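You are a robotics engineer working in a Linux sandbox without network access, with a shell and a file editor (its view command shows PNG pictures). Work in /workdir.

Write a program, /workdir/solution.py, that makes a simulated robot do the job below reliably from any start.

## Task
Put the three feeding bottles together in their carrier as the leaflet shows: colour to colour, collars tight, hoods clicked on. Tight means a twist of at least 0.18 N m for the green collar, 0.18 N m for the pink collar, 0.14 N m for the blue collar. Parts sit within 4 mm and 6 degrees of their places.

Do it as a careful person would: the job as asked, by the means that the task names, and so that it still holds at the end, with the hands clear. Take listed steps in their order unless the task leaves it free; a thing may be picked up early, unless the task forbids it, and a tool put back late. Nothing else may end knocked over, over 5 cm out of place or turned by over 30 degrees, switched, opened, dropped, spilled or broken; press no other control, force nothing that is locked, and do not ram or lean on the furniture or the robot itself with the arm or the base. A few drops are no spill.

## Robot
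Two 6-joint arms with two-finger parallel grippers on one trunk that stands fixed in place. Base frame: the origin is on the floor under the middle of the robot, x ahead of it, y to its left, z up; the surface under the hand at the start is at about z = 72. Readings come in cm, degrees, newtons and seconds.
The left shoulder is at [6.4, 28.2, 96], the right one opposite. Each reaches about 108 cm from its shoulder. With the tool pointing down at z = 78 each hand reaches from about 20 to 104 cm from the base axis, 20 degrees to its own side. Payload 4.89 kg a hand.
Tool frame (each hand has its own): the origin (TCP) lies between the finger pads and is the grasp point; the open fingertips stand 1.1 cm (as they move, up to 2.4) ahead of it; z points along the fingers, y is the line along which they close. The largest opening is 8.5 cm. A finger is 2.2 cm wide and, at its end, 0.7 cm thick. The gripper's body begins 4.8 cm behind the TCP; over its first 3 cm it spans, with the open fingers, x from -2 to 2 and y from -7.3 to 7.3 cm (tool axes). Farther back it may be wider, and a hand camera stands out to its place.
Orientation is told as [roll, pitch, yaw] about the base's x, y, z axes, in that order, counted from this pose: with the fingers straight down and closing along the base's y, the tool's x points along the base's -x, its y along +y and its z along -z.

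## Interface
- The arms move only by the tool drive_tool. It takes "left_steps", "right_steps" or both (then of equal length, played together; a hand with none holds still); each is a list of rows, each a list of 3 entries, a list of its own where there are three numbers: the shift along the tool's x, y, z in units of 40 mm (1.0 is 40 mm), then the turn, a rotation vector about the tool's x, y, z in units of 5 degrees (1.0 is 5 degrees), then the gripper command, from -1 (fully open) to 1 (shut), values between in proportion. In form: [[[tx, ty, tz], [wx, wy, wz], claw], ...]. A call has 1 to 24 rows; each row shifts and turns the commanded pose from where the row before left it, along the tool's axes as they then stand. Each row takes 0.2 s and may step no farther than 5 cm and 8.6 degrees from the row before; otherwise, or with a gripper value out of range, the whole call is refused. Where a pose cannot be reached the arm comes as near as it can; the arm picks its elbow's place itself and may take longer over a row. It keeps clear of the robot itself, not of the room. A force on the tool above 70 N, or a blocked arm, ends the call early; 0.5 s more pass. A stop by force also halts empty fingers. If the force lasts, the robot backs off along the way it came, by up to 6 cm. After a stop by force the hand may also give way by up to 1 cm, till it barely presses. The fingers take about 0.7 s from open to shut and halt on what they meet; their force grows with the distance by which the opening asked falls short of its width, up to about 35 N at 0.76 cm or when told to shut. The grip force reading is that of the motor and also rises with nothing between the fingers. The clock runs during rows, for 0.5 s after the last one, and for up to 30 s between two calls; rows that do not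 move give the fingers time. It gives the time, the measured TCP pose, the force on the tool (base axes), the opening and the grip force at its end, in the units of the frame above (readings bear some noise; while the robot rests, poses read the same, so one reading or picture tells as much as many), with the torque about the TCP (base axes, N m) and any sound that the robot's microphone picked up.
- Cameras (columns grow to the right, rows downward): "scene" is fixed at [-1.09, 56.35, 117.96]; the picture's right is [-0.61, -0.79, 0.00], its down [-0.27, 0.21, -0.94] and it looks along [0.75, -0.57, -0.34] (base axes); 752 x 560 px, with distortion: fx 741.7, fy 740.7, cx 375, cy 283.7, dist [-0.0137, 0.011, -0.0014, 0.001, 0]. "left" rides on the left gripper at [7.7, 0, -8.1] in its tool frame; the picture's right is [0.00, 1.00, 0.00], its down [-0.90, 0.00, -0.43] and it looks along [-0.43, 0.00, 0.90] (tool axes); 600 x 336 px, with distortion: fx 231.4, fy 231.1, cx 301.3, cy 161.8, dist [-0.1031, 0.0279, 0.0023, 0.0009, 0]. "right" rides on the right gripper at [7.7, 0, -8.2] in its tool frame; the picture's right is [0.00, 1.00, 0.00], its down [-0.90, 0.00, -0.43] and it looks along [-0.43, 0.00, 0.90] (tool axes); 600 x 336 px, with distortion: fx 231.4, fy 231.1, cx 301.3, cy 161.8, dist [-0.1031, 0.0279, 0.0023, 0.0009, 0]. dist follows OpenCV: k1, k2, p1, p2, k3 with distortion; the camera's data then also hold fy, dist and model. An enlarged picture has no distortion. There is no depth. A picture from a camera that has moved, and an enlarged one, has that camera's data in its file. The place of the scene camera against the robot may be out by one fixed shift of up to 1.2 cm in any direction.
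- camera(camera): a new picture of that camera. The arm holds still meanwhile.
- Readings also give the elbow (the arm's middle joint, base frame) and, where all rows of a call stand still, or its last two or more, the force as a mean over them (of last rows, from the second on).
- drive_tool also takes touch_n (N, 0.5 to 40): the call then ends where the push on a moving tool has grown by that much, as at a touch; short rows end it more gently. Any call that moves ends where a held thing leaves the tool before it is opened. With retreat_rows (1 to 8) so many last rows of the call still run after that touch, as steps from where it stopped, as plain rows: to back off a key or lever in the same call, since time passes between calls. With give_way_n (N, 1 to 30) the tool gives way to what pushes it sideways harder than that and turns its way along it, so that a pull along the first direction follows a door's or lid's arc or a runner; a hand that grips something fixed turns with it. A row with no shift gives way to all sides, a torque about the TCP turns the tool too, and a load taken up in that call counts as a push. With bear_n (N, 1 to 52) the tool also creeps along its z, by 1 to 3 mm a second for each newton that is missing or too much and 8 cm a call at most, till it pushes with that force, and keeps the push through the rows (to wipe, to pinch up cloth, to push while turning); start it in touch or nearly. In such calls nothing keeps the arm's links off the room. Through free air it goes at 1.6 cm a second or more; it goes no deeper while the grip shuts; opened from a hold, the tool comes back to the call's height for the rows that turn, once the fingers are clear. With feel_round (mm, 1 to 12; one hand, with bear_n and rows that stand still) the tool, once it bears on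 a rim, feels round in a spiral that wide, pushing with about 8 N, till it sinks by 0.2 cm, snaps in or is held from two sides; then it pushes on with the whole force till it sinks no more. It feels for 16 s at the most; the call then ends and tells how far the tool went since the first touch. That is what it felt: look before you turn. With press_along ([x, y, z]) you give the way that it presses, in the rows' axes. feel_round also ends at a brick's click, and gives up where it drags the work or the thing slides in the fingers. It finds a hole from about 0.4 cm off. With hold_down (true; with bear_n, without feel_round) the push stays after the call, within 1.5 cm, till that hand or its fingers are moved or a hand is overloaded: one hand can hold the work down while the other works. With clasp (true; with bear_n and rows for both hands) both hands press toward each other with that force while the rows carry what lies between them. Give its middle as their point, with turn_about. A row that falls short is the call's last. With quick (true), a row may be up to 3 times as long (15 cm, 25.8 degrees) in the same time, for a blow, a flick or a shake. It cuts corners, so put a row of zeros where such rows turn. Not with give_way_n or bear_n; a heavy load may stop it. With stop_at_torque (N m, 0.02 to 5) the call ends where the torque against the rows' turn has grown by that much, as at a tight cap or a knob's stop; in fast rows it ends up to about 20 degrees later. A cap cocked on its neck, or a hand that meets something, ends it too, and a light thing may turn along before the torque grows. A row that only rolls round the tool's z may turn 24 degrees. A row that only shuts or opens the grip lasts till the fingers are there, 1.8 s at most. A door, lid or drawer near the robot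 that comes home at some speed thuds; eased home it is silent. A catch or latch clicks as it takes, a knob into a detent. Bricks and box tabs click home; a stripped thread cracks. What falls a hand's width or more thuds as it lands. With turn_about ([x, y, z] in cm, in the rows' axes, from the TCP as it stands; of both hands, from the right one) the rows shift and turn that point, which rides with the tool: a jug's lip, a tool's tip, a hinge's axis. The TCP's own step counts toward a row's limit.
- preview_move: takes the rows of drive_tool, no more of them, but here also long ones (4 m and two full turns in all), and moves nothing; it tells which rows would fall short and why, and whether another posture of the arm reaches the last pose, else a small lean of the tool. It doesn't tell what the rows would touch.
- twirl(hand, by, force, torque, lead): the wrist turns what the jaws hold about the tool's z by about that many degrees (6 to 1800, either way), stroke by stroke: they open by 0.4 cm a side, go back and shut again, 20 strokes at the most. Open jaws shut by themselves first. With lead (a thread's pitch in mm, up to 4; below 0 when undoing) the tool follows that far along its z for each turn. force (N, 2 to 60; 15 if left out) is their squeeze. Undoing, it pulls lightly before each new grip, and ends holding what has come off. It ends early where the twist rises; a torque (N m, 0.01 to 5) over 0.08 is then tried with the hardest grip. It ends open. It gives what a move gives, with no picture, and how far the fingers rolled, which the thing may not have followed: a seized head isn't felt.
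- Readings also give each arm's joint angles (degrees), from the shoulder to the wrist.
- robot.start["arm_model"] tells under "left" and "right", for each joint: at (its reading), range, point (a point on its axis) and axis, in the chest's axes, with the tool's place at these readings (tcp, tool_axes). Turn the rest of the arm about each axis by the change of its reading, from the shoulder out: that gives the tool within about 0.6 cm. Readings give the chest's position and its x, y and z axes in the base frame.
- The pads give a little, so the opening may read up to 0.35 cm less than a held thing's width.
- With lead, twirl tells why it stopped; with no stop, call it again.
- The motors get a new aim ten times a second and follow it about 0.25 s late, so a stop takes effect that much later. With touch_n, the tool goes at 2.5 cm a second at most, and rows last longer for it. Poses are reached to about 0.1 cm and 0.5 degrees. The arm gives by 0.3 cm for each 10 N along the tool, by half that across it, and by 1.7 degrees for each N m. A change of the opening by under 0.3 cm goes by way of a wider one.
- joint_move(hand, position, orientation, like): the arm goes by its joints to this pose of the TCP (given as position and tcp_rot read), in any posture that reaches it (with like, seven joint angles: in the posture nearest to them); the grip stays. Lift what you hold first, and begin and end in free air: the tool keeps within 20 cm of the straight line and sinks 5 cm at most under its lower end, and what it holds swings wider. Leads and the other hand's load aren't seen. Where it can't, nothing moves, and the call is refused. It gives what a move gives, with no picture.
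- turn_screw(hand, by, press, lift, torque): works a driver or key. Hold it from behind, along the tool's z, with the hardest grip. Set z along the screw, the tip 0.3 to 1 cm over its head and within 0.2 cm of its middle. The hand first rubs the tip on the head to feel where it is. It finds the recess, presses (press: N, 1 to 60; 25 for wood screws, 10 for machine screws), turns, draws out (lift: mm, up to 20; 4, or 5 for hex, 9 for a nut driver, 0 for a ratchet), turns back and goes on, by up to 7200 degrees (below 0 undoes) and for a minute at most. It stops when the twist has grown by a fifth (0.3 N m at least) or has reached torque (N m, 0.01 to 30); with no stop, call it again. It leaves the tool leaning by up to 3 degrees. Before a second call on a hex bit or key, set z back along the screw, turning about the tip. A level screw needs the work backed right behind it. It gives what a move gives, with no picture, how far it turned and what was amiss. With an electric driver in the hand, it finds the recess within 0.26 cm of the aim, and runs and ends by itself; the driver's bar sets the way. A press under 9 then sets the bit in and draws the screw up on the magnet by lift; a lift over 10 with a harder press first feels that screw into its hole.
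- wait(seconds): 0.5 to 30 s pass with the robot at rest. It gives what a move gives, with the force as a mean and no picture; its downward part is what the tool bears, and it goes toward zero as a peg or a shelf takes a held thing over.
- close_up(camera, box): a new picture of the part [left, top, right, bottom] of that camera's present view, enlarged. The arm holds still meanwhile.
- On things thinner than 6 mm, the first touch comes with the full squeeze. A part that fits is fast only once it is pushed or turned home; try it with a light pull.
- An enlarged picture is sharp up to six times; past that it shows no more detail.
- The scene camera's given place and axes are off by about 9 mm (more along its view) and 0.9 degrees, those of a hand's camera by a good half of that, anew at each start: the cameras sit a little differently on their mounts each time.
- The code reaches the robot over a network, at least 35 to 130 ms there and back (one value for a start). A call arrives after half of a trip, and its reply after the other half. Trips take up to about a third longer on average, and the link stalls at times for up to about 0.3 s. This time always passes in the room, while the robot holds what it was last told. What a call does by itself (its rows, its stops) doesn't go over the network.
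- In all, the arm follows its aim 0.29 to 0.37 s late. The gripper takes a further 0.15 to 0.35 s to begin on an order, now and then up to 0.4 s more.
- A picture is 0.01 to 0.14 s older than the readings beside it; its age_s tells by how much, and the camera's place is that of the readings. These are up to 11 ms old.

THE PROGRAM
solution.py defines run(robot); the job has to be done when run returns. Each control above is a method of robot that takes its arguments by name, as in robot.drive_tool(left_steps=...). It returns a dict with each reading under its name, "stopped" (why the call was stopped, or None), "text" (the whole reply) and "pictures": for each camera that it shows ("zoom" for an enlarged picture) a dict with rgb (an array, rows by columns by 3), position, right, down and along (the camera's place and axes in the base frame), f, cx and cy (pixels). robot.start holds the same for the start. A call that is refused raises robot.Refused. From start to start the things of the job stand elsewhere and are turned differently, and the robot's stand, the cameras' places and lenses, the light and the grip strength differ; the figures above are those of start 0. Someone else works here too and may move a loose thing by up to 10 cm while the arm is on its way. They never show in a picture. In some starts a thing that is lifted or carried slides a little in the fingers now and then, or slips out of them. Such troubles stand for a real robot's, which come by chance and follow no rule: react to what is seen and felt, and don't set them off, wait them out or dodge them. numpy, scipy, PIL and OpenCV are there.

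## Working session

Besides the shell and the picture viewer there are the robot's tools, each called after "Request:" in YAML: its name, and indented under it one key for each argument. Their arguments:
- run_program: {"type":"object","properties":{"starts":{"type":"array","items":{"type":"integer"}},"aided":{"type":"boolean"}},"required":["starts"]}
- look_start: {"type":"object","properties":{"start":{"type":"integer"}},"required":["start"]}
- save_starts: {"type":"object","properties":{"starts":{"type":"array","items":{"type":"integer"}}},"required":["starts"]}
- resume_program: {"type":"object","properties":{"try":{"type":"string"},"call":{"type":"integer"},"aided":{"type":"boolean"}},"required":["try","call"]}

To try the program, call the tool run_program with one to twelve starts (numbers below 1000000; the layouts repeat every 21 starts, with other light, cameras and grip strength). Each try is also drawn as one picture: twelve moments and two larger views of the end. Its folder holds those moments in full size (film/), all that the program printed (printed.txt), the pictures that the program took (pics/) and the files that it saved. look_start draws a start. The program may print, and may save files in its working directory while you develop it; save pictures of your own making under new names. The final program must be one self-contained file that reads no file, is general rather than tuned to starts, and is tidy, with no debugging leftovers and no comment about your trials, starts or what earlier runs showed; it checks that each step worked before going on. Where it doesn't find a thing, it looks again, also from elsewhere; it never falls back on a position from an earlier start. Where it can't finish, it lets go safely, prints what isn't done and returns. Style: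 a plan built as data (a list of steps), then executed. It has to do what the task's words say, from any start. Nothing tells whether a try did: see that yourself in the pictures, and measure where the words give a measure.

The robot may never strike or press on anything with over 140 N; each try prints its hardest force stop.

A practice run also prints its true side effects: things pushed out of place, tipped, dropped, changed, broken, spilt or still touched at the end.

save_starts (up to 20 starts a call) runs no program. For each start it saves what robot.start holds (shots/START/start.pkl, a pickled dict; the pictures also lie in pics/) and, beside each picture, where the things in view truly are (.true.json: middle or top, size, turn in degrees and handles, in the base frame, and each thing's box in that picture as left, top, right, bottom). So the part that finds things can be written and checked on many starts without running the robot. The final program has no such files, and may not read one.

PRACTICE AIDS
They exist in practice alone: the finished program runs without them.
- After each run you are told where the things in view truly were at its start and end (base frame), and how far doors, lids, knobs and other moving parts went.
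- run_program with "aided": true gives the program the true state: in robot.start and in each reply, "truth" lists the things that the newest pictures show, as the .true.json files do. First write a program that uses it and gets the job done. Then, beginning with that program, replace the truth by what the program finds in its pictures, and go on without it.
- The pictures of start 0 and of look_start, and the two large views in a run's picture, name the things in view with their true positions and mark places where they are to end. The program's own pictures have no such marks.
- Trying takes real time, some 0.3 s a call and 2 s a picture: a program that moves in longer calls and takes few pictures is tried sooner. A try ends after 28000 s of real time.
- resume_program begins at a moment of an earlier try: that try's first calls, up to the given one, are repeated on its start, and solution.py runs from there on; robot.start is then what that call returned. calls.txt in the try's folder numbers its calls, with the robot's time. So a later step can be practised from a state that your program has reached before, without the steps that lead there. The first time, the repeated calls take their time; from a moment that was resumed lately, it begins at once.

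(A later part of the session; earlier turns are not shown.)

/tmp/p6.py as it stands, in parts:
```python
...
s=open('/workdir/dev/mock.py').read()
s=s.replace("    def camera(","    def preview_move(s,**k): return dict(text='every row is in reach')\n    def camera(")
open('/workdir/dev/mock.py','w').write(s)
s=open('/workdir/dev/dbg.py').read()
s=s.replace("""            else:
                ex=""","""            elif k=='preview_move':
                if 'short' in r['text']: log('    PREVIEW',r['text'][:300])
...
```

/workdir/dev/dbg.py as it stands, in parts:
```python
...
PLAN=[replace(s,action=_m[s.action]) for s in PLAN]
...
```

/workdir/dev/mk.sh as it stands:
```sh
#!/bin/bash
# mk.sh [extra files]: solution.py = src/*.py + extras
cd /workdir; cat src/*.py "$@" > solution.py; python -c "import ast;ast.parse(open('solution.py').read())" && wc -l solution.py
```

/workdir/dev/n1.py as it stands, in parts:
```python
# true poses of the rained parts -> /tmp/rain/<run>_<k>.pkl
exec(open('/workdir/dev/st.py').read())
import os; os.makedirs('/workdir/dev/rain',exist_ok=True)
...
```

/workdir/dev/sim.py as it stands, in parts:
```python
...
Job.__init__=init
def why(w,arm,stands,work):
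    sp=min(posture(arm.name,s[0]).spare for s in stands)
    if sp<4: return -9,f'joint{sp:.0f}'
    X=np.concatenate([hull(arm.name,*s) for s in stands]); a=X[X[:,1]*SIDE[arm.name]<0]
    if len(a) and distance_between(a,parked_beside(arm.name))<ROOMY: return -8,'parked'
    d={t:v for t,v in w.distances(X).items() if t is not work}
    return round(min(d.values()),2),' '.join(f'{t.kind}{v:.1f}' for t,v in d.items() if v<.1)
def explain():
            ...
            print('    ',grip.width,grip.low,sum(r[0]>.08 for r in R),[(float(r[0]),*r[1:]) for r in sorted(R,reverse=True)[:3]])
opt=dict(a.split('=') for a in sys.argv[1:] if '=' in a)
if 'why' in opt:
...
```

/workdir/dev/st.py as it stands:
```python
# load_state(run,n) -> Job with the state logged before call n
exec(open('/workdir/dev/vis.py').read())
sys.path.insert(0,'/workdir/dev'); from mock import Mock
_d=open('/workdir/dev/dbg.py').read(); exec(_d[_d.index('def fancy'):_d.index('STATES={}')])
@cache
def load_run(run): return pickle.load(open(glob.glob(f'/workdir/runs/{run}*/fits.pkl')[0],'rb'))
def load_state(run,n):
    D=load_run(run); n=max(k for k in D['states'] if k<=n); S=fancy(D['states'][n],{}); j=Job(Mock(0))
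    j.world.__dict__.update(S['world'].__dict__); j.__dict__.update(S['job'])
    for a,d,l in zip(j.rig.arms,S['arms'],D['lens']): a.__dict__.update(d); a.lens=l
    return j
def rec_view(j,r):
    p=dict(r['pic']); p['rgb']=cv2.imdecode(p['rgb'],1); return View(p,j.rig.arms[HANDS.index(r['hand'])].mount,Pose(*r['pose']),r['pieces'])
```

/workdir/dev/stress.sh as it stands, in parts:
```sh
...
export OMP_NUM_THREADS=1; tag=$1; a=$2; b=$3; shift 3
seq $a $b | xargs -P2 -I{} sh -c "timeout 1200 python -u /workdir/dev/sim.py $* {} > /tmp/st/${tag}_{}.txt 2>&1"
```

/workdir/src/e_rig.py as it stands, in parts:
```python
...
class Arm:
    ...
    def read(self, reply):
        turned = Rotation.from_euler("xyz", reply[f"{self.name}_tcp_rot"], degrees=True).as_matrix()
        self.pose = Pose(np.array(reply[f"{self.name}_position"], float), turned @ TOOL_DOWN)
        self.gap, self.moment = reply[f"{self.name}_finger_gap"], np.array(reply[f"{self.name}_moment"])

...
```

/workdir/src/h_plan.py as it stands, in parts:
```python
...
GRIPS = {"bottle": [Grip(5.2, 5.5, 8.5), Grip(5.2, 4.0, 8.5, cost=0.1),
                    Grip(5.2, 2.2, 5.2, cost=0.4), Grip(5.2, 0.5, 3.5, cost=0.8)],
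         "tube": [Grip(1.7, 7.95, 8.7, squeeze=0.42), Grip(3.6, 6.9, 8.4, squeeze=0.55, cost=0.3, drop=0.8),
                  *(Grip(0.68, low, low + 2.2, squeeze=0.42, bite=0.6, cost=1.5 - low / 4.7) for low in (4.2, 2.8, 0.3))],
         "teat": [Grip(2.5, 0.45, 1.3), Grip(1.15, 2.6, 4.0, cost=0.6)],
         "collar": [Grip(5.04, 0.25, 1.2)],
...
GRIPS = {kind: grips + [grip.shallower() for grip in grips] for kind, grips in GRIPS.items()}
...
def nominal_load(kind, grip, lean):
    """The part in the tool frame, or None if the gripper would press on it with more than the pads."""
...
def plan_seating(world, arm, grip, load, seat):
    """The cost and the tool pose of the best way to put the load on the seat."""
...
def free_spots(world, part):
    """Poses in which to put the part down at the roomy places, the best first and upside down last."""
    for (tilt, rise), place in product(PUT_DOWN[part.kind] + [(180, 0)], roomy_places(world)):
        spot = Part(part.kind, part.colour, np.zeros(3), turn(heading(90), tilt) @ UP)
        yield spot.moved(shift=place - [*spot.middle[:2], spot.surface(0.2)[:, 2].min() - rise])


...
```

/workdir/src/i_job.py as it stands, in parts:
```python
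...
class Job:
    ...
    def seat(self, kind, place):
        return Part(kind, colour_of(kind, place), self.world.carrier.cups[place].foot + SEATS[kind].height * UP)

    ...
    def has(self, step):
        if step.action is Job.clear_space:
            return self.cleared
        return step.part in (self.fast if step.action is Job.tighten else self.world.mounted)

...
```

```bash
cd /workdir; dev/mk.sh; cp -r src dev/src_ctx11b; grep -n -A400 -m1 DROP runs/038_start6012/log.txt | grep -v '    #' | cut -c1-290 | sed -n 1,90p
```

```text
2174 solution.py
71:DROP #358 amber teat [-7.65, 3.05, 13.32] 0
73-TROUBLE #362 the amber teat has left the fingers
74->survey #364
75-  find_parts #390 t505 ho0.73 co0.73 co0.73 ho0.71 co0.65 ho0.59 te0.61 te0.58 te0.57
76-  find_missing #408 t530 [-14.21, -8.66] 0.28 views 6 close True was [('amber teat', [51.27, -4.65, 74.96], 0, 0.5799999833106995)] new [('amber teat', [51.26, -4.66, 75.03], 0.6700000166893005, 'ERR [-0.04, -0.06, 0.03] tilt 0.0/0')] missing []
77->put #408 teat green
78-  sight_loose #411 t536 amber teat sc 0.67 d [-0.02, 0.03, 0.16] ERR [-0.06, -0.03, 0.19] tilt 0.0/0
79-  sight_loose #413 t538 amber teat sc 0.65 d [-0.01, -0.01, -0.02] ERR [-0.08, -0.04, 0.17] tilt 0.0/0
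80-  close_on #419 t547 right w2.5 gap 2.5 lean 0
81-  sight_standing #427 t558 white tube sc 0.48 d [-0.06, -0.0, -0.0] ERR [0.0, 0.04, 0.04] tilt 0.0/0
82-  sight_load #429 t558 gap 2.5 sc 0.63 change 0.16 ERR [0.02, -0.06, -0.0] tilt 0.5/0
84-  lower #435 t566 True short -0.01 off [-0.05, -0.0] F [-0.2, 0.6, 0.9] gap 2.5
85-  inspect #439 t570 amber teat sc 0.66 d [-0.06, -0.01, 0.0] ERR [0.04, 0.03, -0.06] tilt 0.3/0
86->put #442 teat pink
87-  sight_loose #446 t579 amber teat sc 0.43 d [0.0, -0.04, 0.18] ERR [-0.03, -0.02, 0.03] tilt 0.0/0
88-  sight_loose #448 t581 amber teat sc 0.42 d [-0.01, 0.01, 0.15] ERR [-0.04, -0.01, 0.19] tilt 0.0/0
89-  close_on #454 t590 right w2.5 gap 2.52 lean 10
90-DROP #455 amber teat [-5.66, 5.66, 16.4] 0
92-TROUBLE #459 the amber teat has left the fingers
93->survey #461
94-  find_parts #491 t630 ho0.73 co0.73 co0.73 ho0.71 co0.65 ho0.58 te0.63 te0.61
95-  find_missing #510 t655 [-12.39, -6.5] 0.28 views 6 close True was [('amber teat', [53.09, -2.48, 75.41], 19, 0.6100000143051147)] new [('amber teat', [53.07, -2.51, 75.49], 0.6600000262260437, 'ERR [-0.03, -0.01, -0.01] tilt 19.1/20')] missing []
96->put #510 teat pink
97-  sight_loose #518 t671 amber teat sc 0.59 d [0.02, -0.05, 0.19] ERR [0.1, -0.01, 0.02] tilt 18.2/18
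98-  sight_loose #520 t672 amber teat sc 0.59 d [0.0, 0.0, 0.01] ERR [0.1, -0.0, 0.03] tilt 18.2/18
99-  close_on #526 t681 left w2.5 gap 2.5 lean -10
100-DROP #527 amber teat [-3.88, -3.13, 15.93] 1
101-TROUBLE #531 the amber teat has left the fingers
102->survey #533
103-  find_parts #561 t718 ho0.74 co0.73 co0.72 ho0.70 co0.65 ho0.59 te0.61 te0.47
104-  find_missing #580 t743 [-17.3, -19.83] 0.28 views 6 close True was [('amber teat', [48.18, -15.82, 74.07], 109, 0.4699999988079071)] new [('amber teat', [48.17, -15.79, 74.12], 0.6899999976158142, 'ERR [-0.03, 0.01, 0.02] tilt 111.1/111')] missing []
105->put #580 teat blue
106-  sight_loose #583 t750 amber teat sc 0.43 d [-0.04, 0.06, 0.25] ERR [-0.06, 0.04, 0.15] tilt 17.6/20
107-  sight_loose #585 t752 amber teat sc 0.47 d [-0.08, -0.1, 0.02] ERR [-0.14, -0.06, 0.18] tilt 19.5/20
108-  close_on #590 t759 right w2.5 gap 2.57 lean 10
109-  sight_standing #599 t772 white tube sc 0.50 d [-0.03, -0.04, -0.0] ERR [0.02, 0.06, 0.04] tilt 0.0/0
110-  sight_load #601 t772 gap 2.57 sc 0.61 change 0.27 ERR [-0.04, 0.03, 0.03] tilt 0.5/1
112-  lower #607 t780 True short 0.02 off [0.06, -0.04] F [-0.4, -0.4, 0.9] gap 2.57
113-  inspect #611 t784 amber teat sc 0.67 d [0.04, -0.07, 0.02] ERR [-0.04, -0.01, -0.04] tilt 0.3/0
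114->put #614 teat pink
115-TROUBLE #614 there is no way to bring the amber teat to its place
116->make_room #614
117-  sight_loose #618 t806 amber teat sc 0.52 d [0.01, 0.04, 0.1] ERR [-0.02, 0.05, 0.12] tilt 111.5/111
118-  sight_loose #620 t808 amber teat sc 0.57 d [-0.01, 0.01, -0.02] ERR [-0.03, 0.06, 0.1] tilt 111.7/111
119-  close_on #626 t816 right w2.5 gap 2.58 lean -90
120->set_aside #628
122->survey #633
123-  find_parts #661 t860 ho0.73 co0.73 co0.73 ho0.70 co0.65 ho0.56 te0.54
124->put #661 teat pink
125-TROUBLE #661 there is no way to bring the amber teat to its place
126->make_room #661
127-  sight_loose #666 t886 amber teat sc 0.69 d [-0.01, 0.03, 0.09] ERR [0.02, 0.02, 0.07] tilt 110.6/110
128-  sight_loose #668 t888 amber teat sc 0.68 d [0.0, 0.01, 0.0] ERR [0.02, 0.03, 0.07] tilt 110.6/110
129-  close_on #674 t896 left w2.5 gap 2.57 lean -90
130->set_aside #676
132->survey #681
133-  find_parts #708 t932 ho0.73 co0.73 co0.72 ho0.69 co0.65 ho0.56 te0.59
134->put #708 teat pink
135-TROUBLE #708 there is no way to bring the amber teat to its place
136->make_room #708
137-  sight_loose #714 t956 amber teat sc 0.68 d [-0.08, 0.02, 0.13] ERR [-0.02, 0.04, 0.08] tilt 110.6/110
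138-  sight_loose #716 t958 amber teat sc 0.70 d [-0.01, -0.01, -0.02] ERR [-0.03, 0.03, 0.05] tilt 110.5/110
139-  close_on #722 t966 left w2.5 gap 2.54 lean -90
140->set_aside #724
142->survey #729
143-  find_parts #757 t1002 ho0.73 co0.73 co0.73 ho0.71 co0.65 ho0.57 te0.57
144->put #757 teat pink
145-TROUBLE #757 there is no way to bring the amber teat to its place
146->make_room #757
147-  sight_loose #763 t1024 amber teat sc 0.69 d [-0.05, 0.04, 0.14] ERR [0.02, 0.02, 0.07] tilt 110.7/110
148-  sight_loose #765 t1026 amber teat sc 0.68 d [-0.0, -0.02, -0.02] ERR [0.02, 0.0, 0.05] tilt 110.3/110
149-  close_on #769 t1032 left w2.5 gap 2.57 lean -90
150->set_aside #771
152->survey #776
153-  find_parts #804 t1067 ho0.74 co0.73 co0.72 ho0.70 co0.66 ho0.57 te0.59
154->put #804 teat pink
155-TROUBLE #804 there is no way to bring the amber teat to its place
156->make_room #804
157-  sight_loose #811 t1090 amber teat sc 0.69 d [-0.06, 0.03, 0.12] ERR [0.03, 0.03, 0.07] tilt 110.5/110
158-  sight_loose #813 t1092 amber teat sc 0.70 d [-0.01, -0.01, -0.02] ERR [0.01, 0.02, 0.05] tilt 110.3/110
159-  close_on #819 t1101 left w2.5 gap 2.53 lean -90
160->set_aside #821
162->survey #826
163-  find_parts #855 t1137 ho0.74 co0.73 co0.73 ho0.70 co0.66 ho0.57 te0.58
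164->put #855 teat pink
165-TROUBLE #855 there is no way to bring the amber teat to its place
166->make_room #855
167-  sight_loose #858 t1156 amber teat sc 0.69 d [-0.04, 0.01, 0.11] ERR [0.02, 0.02, 0.06] tilt 110.6/110
168-  sight_loose #860 t1158 amber teat sc 0.71 d [-0.01, 0.01, -0.02] ERR [0.02, 0.04, 0.04] tilt 110.4/110
169-  close_on #864 t1164 right w2.5 gap 2.52 lean -90
```

```bash
cd /workdir; grep -n -A400 -m1 DROP runs/038_start6010/log.txt | grep -v '    #' | cut -c1-290 | sed -n 1,90p
```

```text
34:DROP #217 white tube [-0.0, 8.2, 17.55] 0
35-TROUBLE #221 the white tube has left the fingers
36->survey #223
37-  find_parts #251 t302 ho0.76 ho0.76 co0.76 co0.72 ho0.71 co0.67 te0.63 te0.59 tu0.57 te0.55 tu0.42
38->put #251 tube pink
39-  sight_loose #254 t319 white tube sc 0.09 d [-0.03, -0.0, 0.03] ERR [-0.03, 0.01, 0.07] tilt 0.0/0
40-  sight_loose #256 t321 white tube sc 0.10 d [-0.0, -0.0, -0.0] ERR [-0.04, 0.01, 0.07] tilt 0.0/0
41-  close_on #260 t327 right w1.7 gap 1.59 lean 0
42-DROP #261 white tube [-4.33, 2.16, 14.95] 0
43-TROUBLE #265 the white tube has left the fingers
44->survey #267
45-  find_missing #298 t372 [-26, -66] 0.28 views 8 close False was [] new [] missing [('tube', 'white')]
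46-  find_parts #298 t372 co0.77 ho0.76 ho0.76 co0.72 ho0.71 co0.66 te0.64 te0.60 tu0.57 te0.54
47-  find_missing #318 t404 [-8.03, -7.0] 0.28 views 6 close True was [] new [('white tube', [55.7, 5.1, 75.95], 0.47999998927116394, 'ERR [0.0, 0.0, -0.05] tilt 51.1/51')] missing []
48->put #318 tube pink
49-  sight_loose #323 t422 white tube sc 0.48 d [0.03, 0.03, -0.15] ERR [-0.03, 0.05, -0.03] tilt 78.4/79
50-  sight_loose #325 t424 white tube sc 0.46 d [0.01, 0.02, 0.04] ERR [-0.02, 0.07, 0.01] tilt 78.1/79
51-  close_on #331 t432 left w1.7 gap 1.63 lean -50
52-  sight_standing #341 t448 pink bottle sc 0.60 d [-0.02, -0.06, 0.0] ERR [-0.04, 0.04, 0.0] tilt 0.0/0
53-  sight_load #343 t448 gap 1.63 sc 0.56 change 0.12 ERR [0.07, -0.02, -0.0] tilt 0.8/1
55-  lower #349 t460 True short -0.05 off [-0.08, -0.0] F [-0.3, 0.3, 1.8] gap 1.63
56-  inspect #353 t464 white tube sc 0.57 d [-0.03, 0.01, -0.03] ERR [0.03, -0.05, 0.02] tilt 0.4/0
57->put #355 tube blue
58-TROUBLE #355 there is no way to bring the white tube to its place
59->make_room #355
60-  sight_loose #359 t502 amber teat sc 0.67 d [-0.04, -0.04, 0.25] ERR [-0.06, -0.05, 0.16] tilt 0.0/0
61-  sight_loose #361 t504 amber teat sc 0.68 d [-0.01, 0.01, 0.01] ERR [-0.07, -0.03, 0.17] tilt 0.0/0
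62-  close_on #367 t513 left w2.5 gap 2.5 lean 0
63->set_aside #369
65->survey #374
66-  find_missing #403 t555 [-26, -66] 0.28 views 8 close False was [] new [] missing [('tube', 'white')]
67-  find_parts #403 t555 co0.76 ho0.76 ho0.76 co0.71 ho0.71 co0.67 te0.64 te0.54 te0.53
68-  find_missing #424 t588 [-8.02, -7.02] 0.28 views 6 close True was [] new [('white tube', [55.69, 5.1, 75.94], 0.47999998927116394, 'ERR [-0.01, -0.0, -0.06] tilt 51.1/51')] missing []
69->put #424 tube blue
70-TROUBLE #424 there is no way to bring the white tube to its place
71->make_room #424
72-  sight_loose #427 t622 amber teat sc 0.61 d [-0.04, -0.04, 0.2] ERR [-0.04, -0.05, 0.15] tilt 0.0/0
73-  sight_loose #429 t624 amber teat sc 0.64 d [-0.01, 0.01, -0.01] ERR [-0.05, -0.04, 0.14] tilt 0.0/0
74-  close_on #435 t633 left w1.15 gap 1.27 lean 0
75->set_aside #437
77->survey #442
78-  find_missing #470 t675 [-26, -66] 0.28 views 8 close False was [] new [] missing [('tube', 'white')]
79-  find_parts #470 t675 co0.76 ho0.76 ho0.76 co0.72 ho0.71 co0.67 te0.65 te0.54 te0.53
80-  find_missing #490 t708 [-8.02, -7.01] 0.28 views 6 close True was [] new [('white tube', [55.7, 5.1, 75.96], 0.47999998927116394, 'ERR [-0.0, -0.0, -0.04] tilt 51.0/51')] missing []
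81->put #490 tube blue
82-TROUBLE #490 there is no way to bring the white tube to its place
83->make_room #490
84-  sight_loose #495 t744 amber teat sc 0.65 d [-0.06, -0.01, 0.23] ERR [-0.07, -0.03, 0.17] tilt 0.0/0
85-  sight_loose #497 t746 amber teat sc 0.65 d [-0.01, 0.0, -0.03] ERR [-0.07, -0.03, 0.15] tilt 0.0/0
86-  close_on #500 t752 right w2.5 gap 2.56 lean 0
87->set_aside #502
89->survey #507
90-  find_missing #536 t794 [-26, -66] 0.28 views 8 close False was [] new [] missing [('tube', 'white')]
91-  find_parts #536 t794 ho0.76 co0.76 ho0.76 co0.73 ho0.72 co0.68 te0.61 te0.55 te0.54
92-  find_missing #557 t826 [-8.01, -7.02] 0.28 views 6 close True was [] new [('white tube', [55.7, 5.1, 75.93], 0.4699999988079071, 'ERR [0.0, 0.0, -0.07] tilt 51.0/51')] missing []
93->put #557 tube blue
94-TROUBLE #557 there is no way to bring the white tube to its place
95->make_room #557
96-  sight_loose #563 t864 amber teat sc 0.69 d [-0.05, 0.02, 0.23] ERR [-0.08, -0.02, 0.15] tilt 0.0/0
97-  sight_loose #565 t866 amber teat sc 0.69 d [-0.01, -0.0, 0.0] ERR [-0.09, -0.03, 0.15] tilt 0.0/0
98-  close_on #569 t873 right w2.5 gap 2.55 lean 0
99->set_aside #571
101->survey #576
102-  find_missing #604 t912 [-26, -66] 0.28 views 8 close False was [] new [] missing [('tube', 'white')]
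103-  find_parts #604 t912 co0.76 ho0.76 ho0.76 co0.72 ho0.71 co0.68 te0.64 te0.55 te0.54
104-  find_missing #625 t942 [-8.03, -7.0] 0.28 views 6 close True was [] new [('white tube', [55.69, 5.08, 75.96], 0.49000000953674316, 'ERR [-0.01, -0.02, -0.04] tilt 51.4/51')] missing []
105->put #625 tube blue
106-TROUBLE #625 there is no way to bring the white tube to its place
107->make_room #625
108-  sight_loose #628 t976 amber teat sc 0.66 d [-0.03, 0.01, 0.24] ERR [-0.06, -0.01, 0.16] tilt 0.0/0
109-  sight_loose #630 t977 amber teat sc 0.65 d [-0.01, -0.01, -0.05] ERR [-0.07, -0.03, 0.11] tilt 0.0/0
110-  close_on #634 t984 left w2.5 gap 2.53 lean 0
111->set_aside #636
113->survey #641
114-  find_missing #668 t1023 [-26, -66] 0.28 views 8 close False was [] new [] missing [('tube', 'white')]
115-  find_parts #668 t1023 co0.76 ho0.76 ho0.76 co0.72 ho0.72 co0.67 te0.61 te0.54 te0.53
116-  find_missing #690 t1056 [-8.03, -7.02] 0.28 views 6 close True was [] new [] missing [('tube', 'white')]
117-  find_missing #710 t1082 [-8.03, -17.02] 0.28 views 6 close True was [] new [] missing [('tube', 'white')]
118-  find_missing #721 t1097 [14, 0] 0.28 views 3 close False was [] new [] missing [('tube', 'white')]
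119-  find_missing #732 t1107 [14, 0] 0.28 views 3 close False was [] new [] missing [('tube', 'white')]
120-  find_missing #732 t1107 [-26, -66] 0.23 views 8 close False was [] new [] missing [('tube', 'white')]
121-  find_missing #763 t1142 [-26, -66] 0.28 views 8 close False was [] new [] missing [('tube', 'white')]
122-  find_parts #763 t1142 ho0.77 co0.74 ho0.73 co0.67 ho0.66 co0.65 te0.69 te0.62 te0.62
123-  find_missing #784 t1174 [-8.01, -7.01] 0.28 views 6 close True was [] new [('white tube', [55.71, 5.1, 75.95], 0.47999998927116394, 'ERR [0.01, -0.0, -0.05] tilt 51.1/51')] missing []
124->put #784 tube blue
125-TROUBLE #784 there is no way to bring the white tube to its place
126->make_room #784
127-  sight_loose #790 t1212 amber teat sc 0.68 d [-0.01, -0.03, 0.18] ERR [-0.03, -0.03, 0.15] tilt 0.0/0
128-  sight_loose #792 t1214 amber teat sc 0.68 d [0.01, -0.01, -0.02] ERR [-0.02, -0.04, 0.13] tilt 0.0/0
129-  close_on #796 t1221 right w2.5 gap 2.51 lean 0
```

View /workdir/runs/038_start6010/film.png

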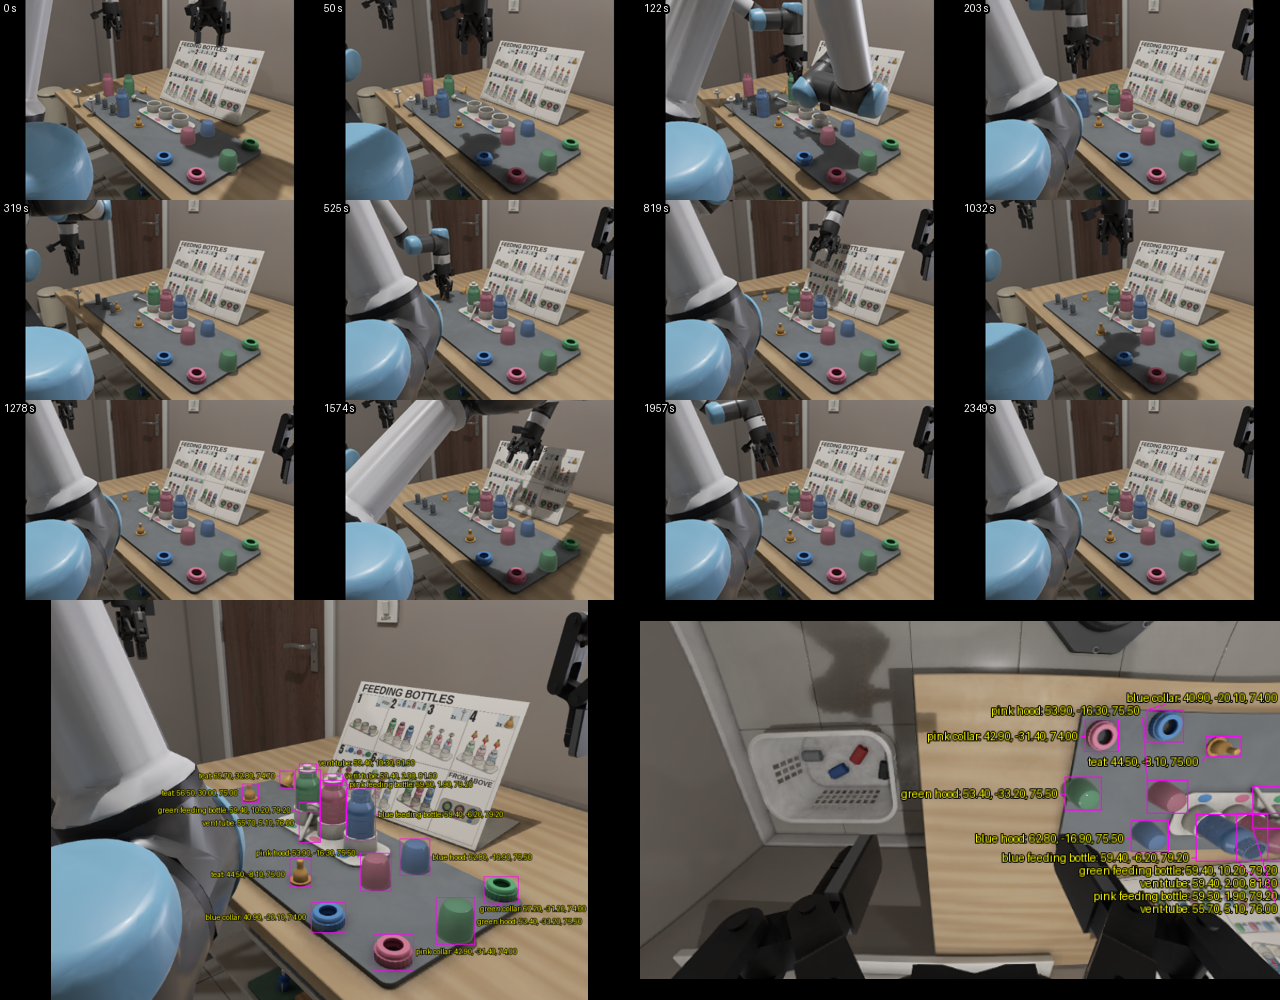

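```bash
cd /workdir; cat > dev/n6.py <<'EOF'
exec(open('/workdir/dev/st.py').read())
_s=open('/workdir/dev/sim.py').read(); exec(_s[_s.index('def why('):_s.index('opt=dict(')])
J=load_state(sys.argv[1],int(sys.argv[2])); explain(); w=J.world
kind,place=next(s.part for s in PLAN if not J.has(s)); seat=J.seat(kind,place); part=[p for p in w.loose if p.kind==kind][0]
if kind=='teat':
  for grip in GRIPS[kind]:
    for arm in J.rig.arms:
        print(grip.width,grip.bite,arm.name,'seat',[(l,round(float(plan_seating(w,arm,grip,nominal_load(kind,grip,l),seat)[0]),1)) for l in (-100,-90,-80,-70,-60,-50,50,60,70,80,90) if nominal_load(kind,grip,l)])
        sp=list(free_spots(w,part))
        print('      upright',[(l,round(float(plan_seating(w,arm,grip,nominal_load(kind,grip,l),sp[0])[0]),1)) for l in (-90,-80,-70,-60,-50,50,60,70,80,90) if nominal_load(kind,grip,l)])
EOF
export OMP_NUM_THREADS=1; (python dev/n6.py 038_start6012 708 > /tmp/a.txt 2>&1 & python dev/n6.py 038_start6010 424 > /tmp/b.txt 2>&1; wait); cat /tmp/a.txt /tmp/b.txt | cut -c1-250
```

```text
  why amber teat [ 1.2 29.9  0.5] [ 0.94 -0.   -0.35] c [60. -8. 74.]
     2.5 0.45 0 [(-0.19, 'board-0.2', 'l', -90, 180), (-0.28, 'board-0.3', 'l', -70, 180), (-0.31, 'board-0.3', 'l', -60, 180)]
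     1.15 2.6 0 [(-0.83, 'table0.1 board-0.8', 'l', -90, 180), (-0.84, 'table-0.3 board-0.8', 'l', -70, 180), (-0.85, 'table-0.3 board-0.9', 'r', 90, 15)]
     2.5 0.45 1 [(0.32, '', 'l', -90, 180), (0.03, 'board0.0', 'l', -80, 180), (-0.11, 'board-0.1', 'r', 90, 15)]
     1.15 2.6 0 [(-0.42, 'board-0.4', 'l', -90, 180), (-0.69, 'board-0.7', 'l', -80, 180), (-0.74, 'table-0.1 board-0.7', 'l', -60, 180)]
2.5 1.1 left seat [(-90, inf), (-80, inf), (-70, 0.0), (-60, 0.0), (-50, 0.0), (50, 0.1), (60, 0.4), (70, 0.8), (80, inf), (90, inf)]
      upright [(-90, inf), (-80, inf), (-70, inf), (-60, inf), (-50, 0.0), (50, 0.1), (60, inf), (70, inf), (80, inf), (90, inf)]
2.5 1.1 right seat [(-90, inf), (-80, 0.8), (-70, 0.1), (-60, 0.0), (-50, 0.0), (50, 0.0), (60, 0.5), (70, 0.7), (80, inf), (90, inf)]
      upright [(-90, inf), (-80, inf), (-70, inf), (-60, inf), (-50, 0.2), (50, 0.0), (60, 0.0), (70, 0.4), (80, inf), (90, inf)]
1.15 1.1 left seat [(-90, inf), (-80, inf), (-70, 0.0), (-60, 0.0), (-50, 0.0), (50, 0.1), (60, 0.0), (70, 0.3), (80, inf), (90, inf)]
      upright [(-90, inf), (-80, inf), (-70, inf), (-60, 0.1), (-50, 0.0), (50, 0.1), (60, 0.3), (70, inf), (80, inf), (90, inf)]
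1.15 1.1 right seat [(-90, inf), (-80, 0.6), (-70, 0.1), (-60, 0.0), (-50, 0.0), (50, 0.0), (60, 0.0), (70, 0.1), (80, inf), (90, inf)]
      upright [(-90, inf), (-80, inf), (-70, inf), (-60, 0.3), (-50, 0.1), (50, 0.0), (60, 0.0), (70, 0.0), (80, 0.3), (90, inf)]
2.5 0.55 left seat [(-90, inf), (-80, inf), (-70, 0.0), (-60, 0.0), (-50, 0.0), (50, 0.1), (60, 0.4), (70, 0.8), (80, inf), (90, inf)]
      upright [(-90, inf), (-80, inf), (-70, inf), (-60, inf), (-50, 0.0), (50, 0.1), (60, inf), (70, inf), (80, inf), (90, inf)]
2.5 0.55 right seat [(-90, inf), (-80, 0.8), (-70, 0.1), (-60, 0.0), (-50, 0.0), (50, 0.0), (60, 0.5), (70, 0.7), (80, inf), (90, inf)]
      upright [(-90, inf), (-80, inf), (-70, inf), (-60, inf), (-50, 0.2), (50, 0.0), (60, 0.0), (70, 0.4), (80, inf), (90, inf)]
1.15 0.55 left seat [(-90, inf), (-80, inf), (-70, 0.0), (-60, 0.0), (-50, 0.0), (50, 0.1), (60, 0.0), (70, 0.4), (80, inf), (90, inf)]
      upright [(-90, inf), (-80, inf), (-70, inf), (-60, 0.2), (-50, 0.0), (50, 0.1), (60, 0.4), (70, inf), (80, inf), (90, inf)]
1.15 0.55 right seat [(-90, inf), (-80, 0.6), (-70, 0.1), (-60, 0.0), (-50, 0.0), (50, 0.0), (60, 0.0), (70, 0.3), (80, inf), (90, inf)]
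      upright [(-90, inf), (-80, inf), (-70, inf), (-60, 0.3), (-50, 0.1), (50, 0.0), (60, 0.0), (70, 0.0), (80, 0.3), (90, inf)]
  why white tube [-3.8  3.1  2.3] [0.72 0.31 0.63] c [59.  2. 74.]
     1.7 7.95 0 [(-0.58, 'bottle-0.6 bottle-0.3 tube-0.0', 'r', 40, 60), (-0.58, 'bottle-0.6 bottle-0.3 tube-0.0', 'r', -40, 240), (-0.58, 'bottle-0.6 bottle-0.3 tube-0.0', 'l', 40, 60)]
     3.6 6.9 0 [(-0.58, 'cup-0.0 cup-0.6 bottle-0.4 bottle-0.1', 'r', 30, 60), (-0.58, 'cup-0.0 cup-0.6 bottle-0.4 bottle-0.1', 'r', -30, 240), (-0.58, 'cup-0.0 cup-0.6 bottle-0.4 bottle-0.1', 'l', 30, 60)]
     0.68 4.2 0 [(0.05, 'cup0.1 bottle0.1', 'r', 80, 315), (0.05, 'cup0.1 bottle0.1', 'r', -80, 135), (0.05, 'cup0.1 bottle0.1', 'l', 80, 315)]
     0.68 2.8 0 [(0.05, 'cup0.1 bottle0.1', 'r', 90, 345), (0.05, 'cup0.1 bottle0.1', 'r', -90, 165), (0.05, 'cup0.1 bottle0.1', 'l', 90, 345)]
     0.68 0.3 0 [(-0.27, 'board-0.2 plate-0.3 bottle0.1', 'r', 80, 345), (-0.27, 'board-0.2 plate-0.3 bottle0.1', 'r', -80, 165), (-0.27, 'board-0.2 plate-0.3 bottle0.1', 'l', 80, 345)]
     1.7 7.95 0 [(-0.58, 'bottle-0.6 bottle-0.3 tube-0.0', 'r', 40, 60), (-0.58, 'bottle-0.6 bottle-0.3 tube-0.0', 'r', -40, 240), (-0.58, 'bottle-0.6 bottle-0.3 tube-0.0', 'l', 40, 60)]
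     3.6 6.9 0 [(-0.59, 'cup-0.2 cup-0.4 bottle-0.6 bottle-0.1', 'r', 30, 60), (-0.59, 'cup-0.2 cup-0.4 bottle-0.6 bottle-0.1', 'r', -30, 240), (-0.59, 'cup-0.2 cup-0.4 bottle-0.6 bottle-0.1', 'l', 30, 60)]
     0.68 4.2 0 [(0.05, 'bottle0.1', 'r', 80, 315), (0.05, 'bottle0.1', 'r', -80, 135), (0.05, 'bottle0.1', 'l', 80, 315)]
     0.68 2.8 0 [(0.05, 'cup0.1 bottle0.1', 'r', 80, 345), (0.05, 'cup0.1 bottle0.1', 'r', -80, 165), (0.05, 'cup0.1 bottle0.1', 'l', 80, 345)]
     0.68 0.3 0 [(-0.04, 'board-0.0 plate-0.0 bottle0.1', 'r', 80, 345), (-0.04, 'board-0.0 plate-0.0 bottle0.1', 'r', -80, 165), (-0.04, 'board-0.0 plate-0.0 bottle0.1', 'l', 80, 345)]
```

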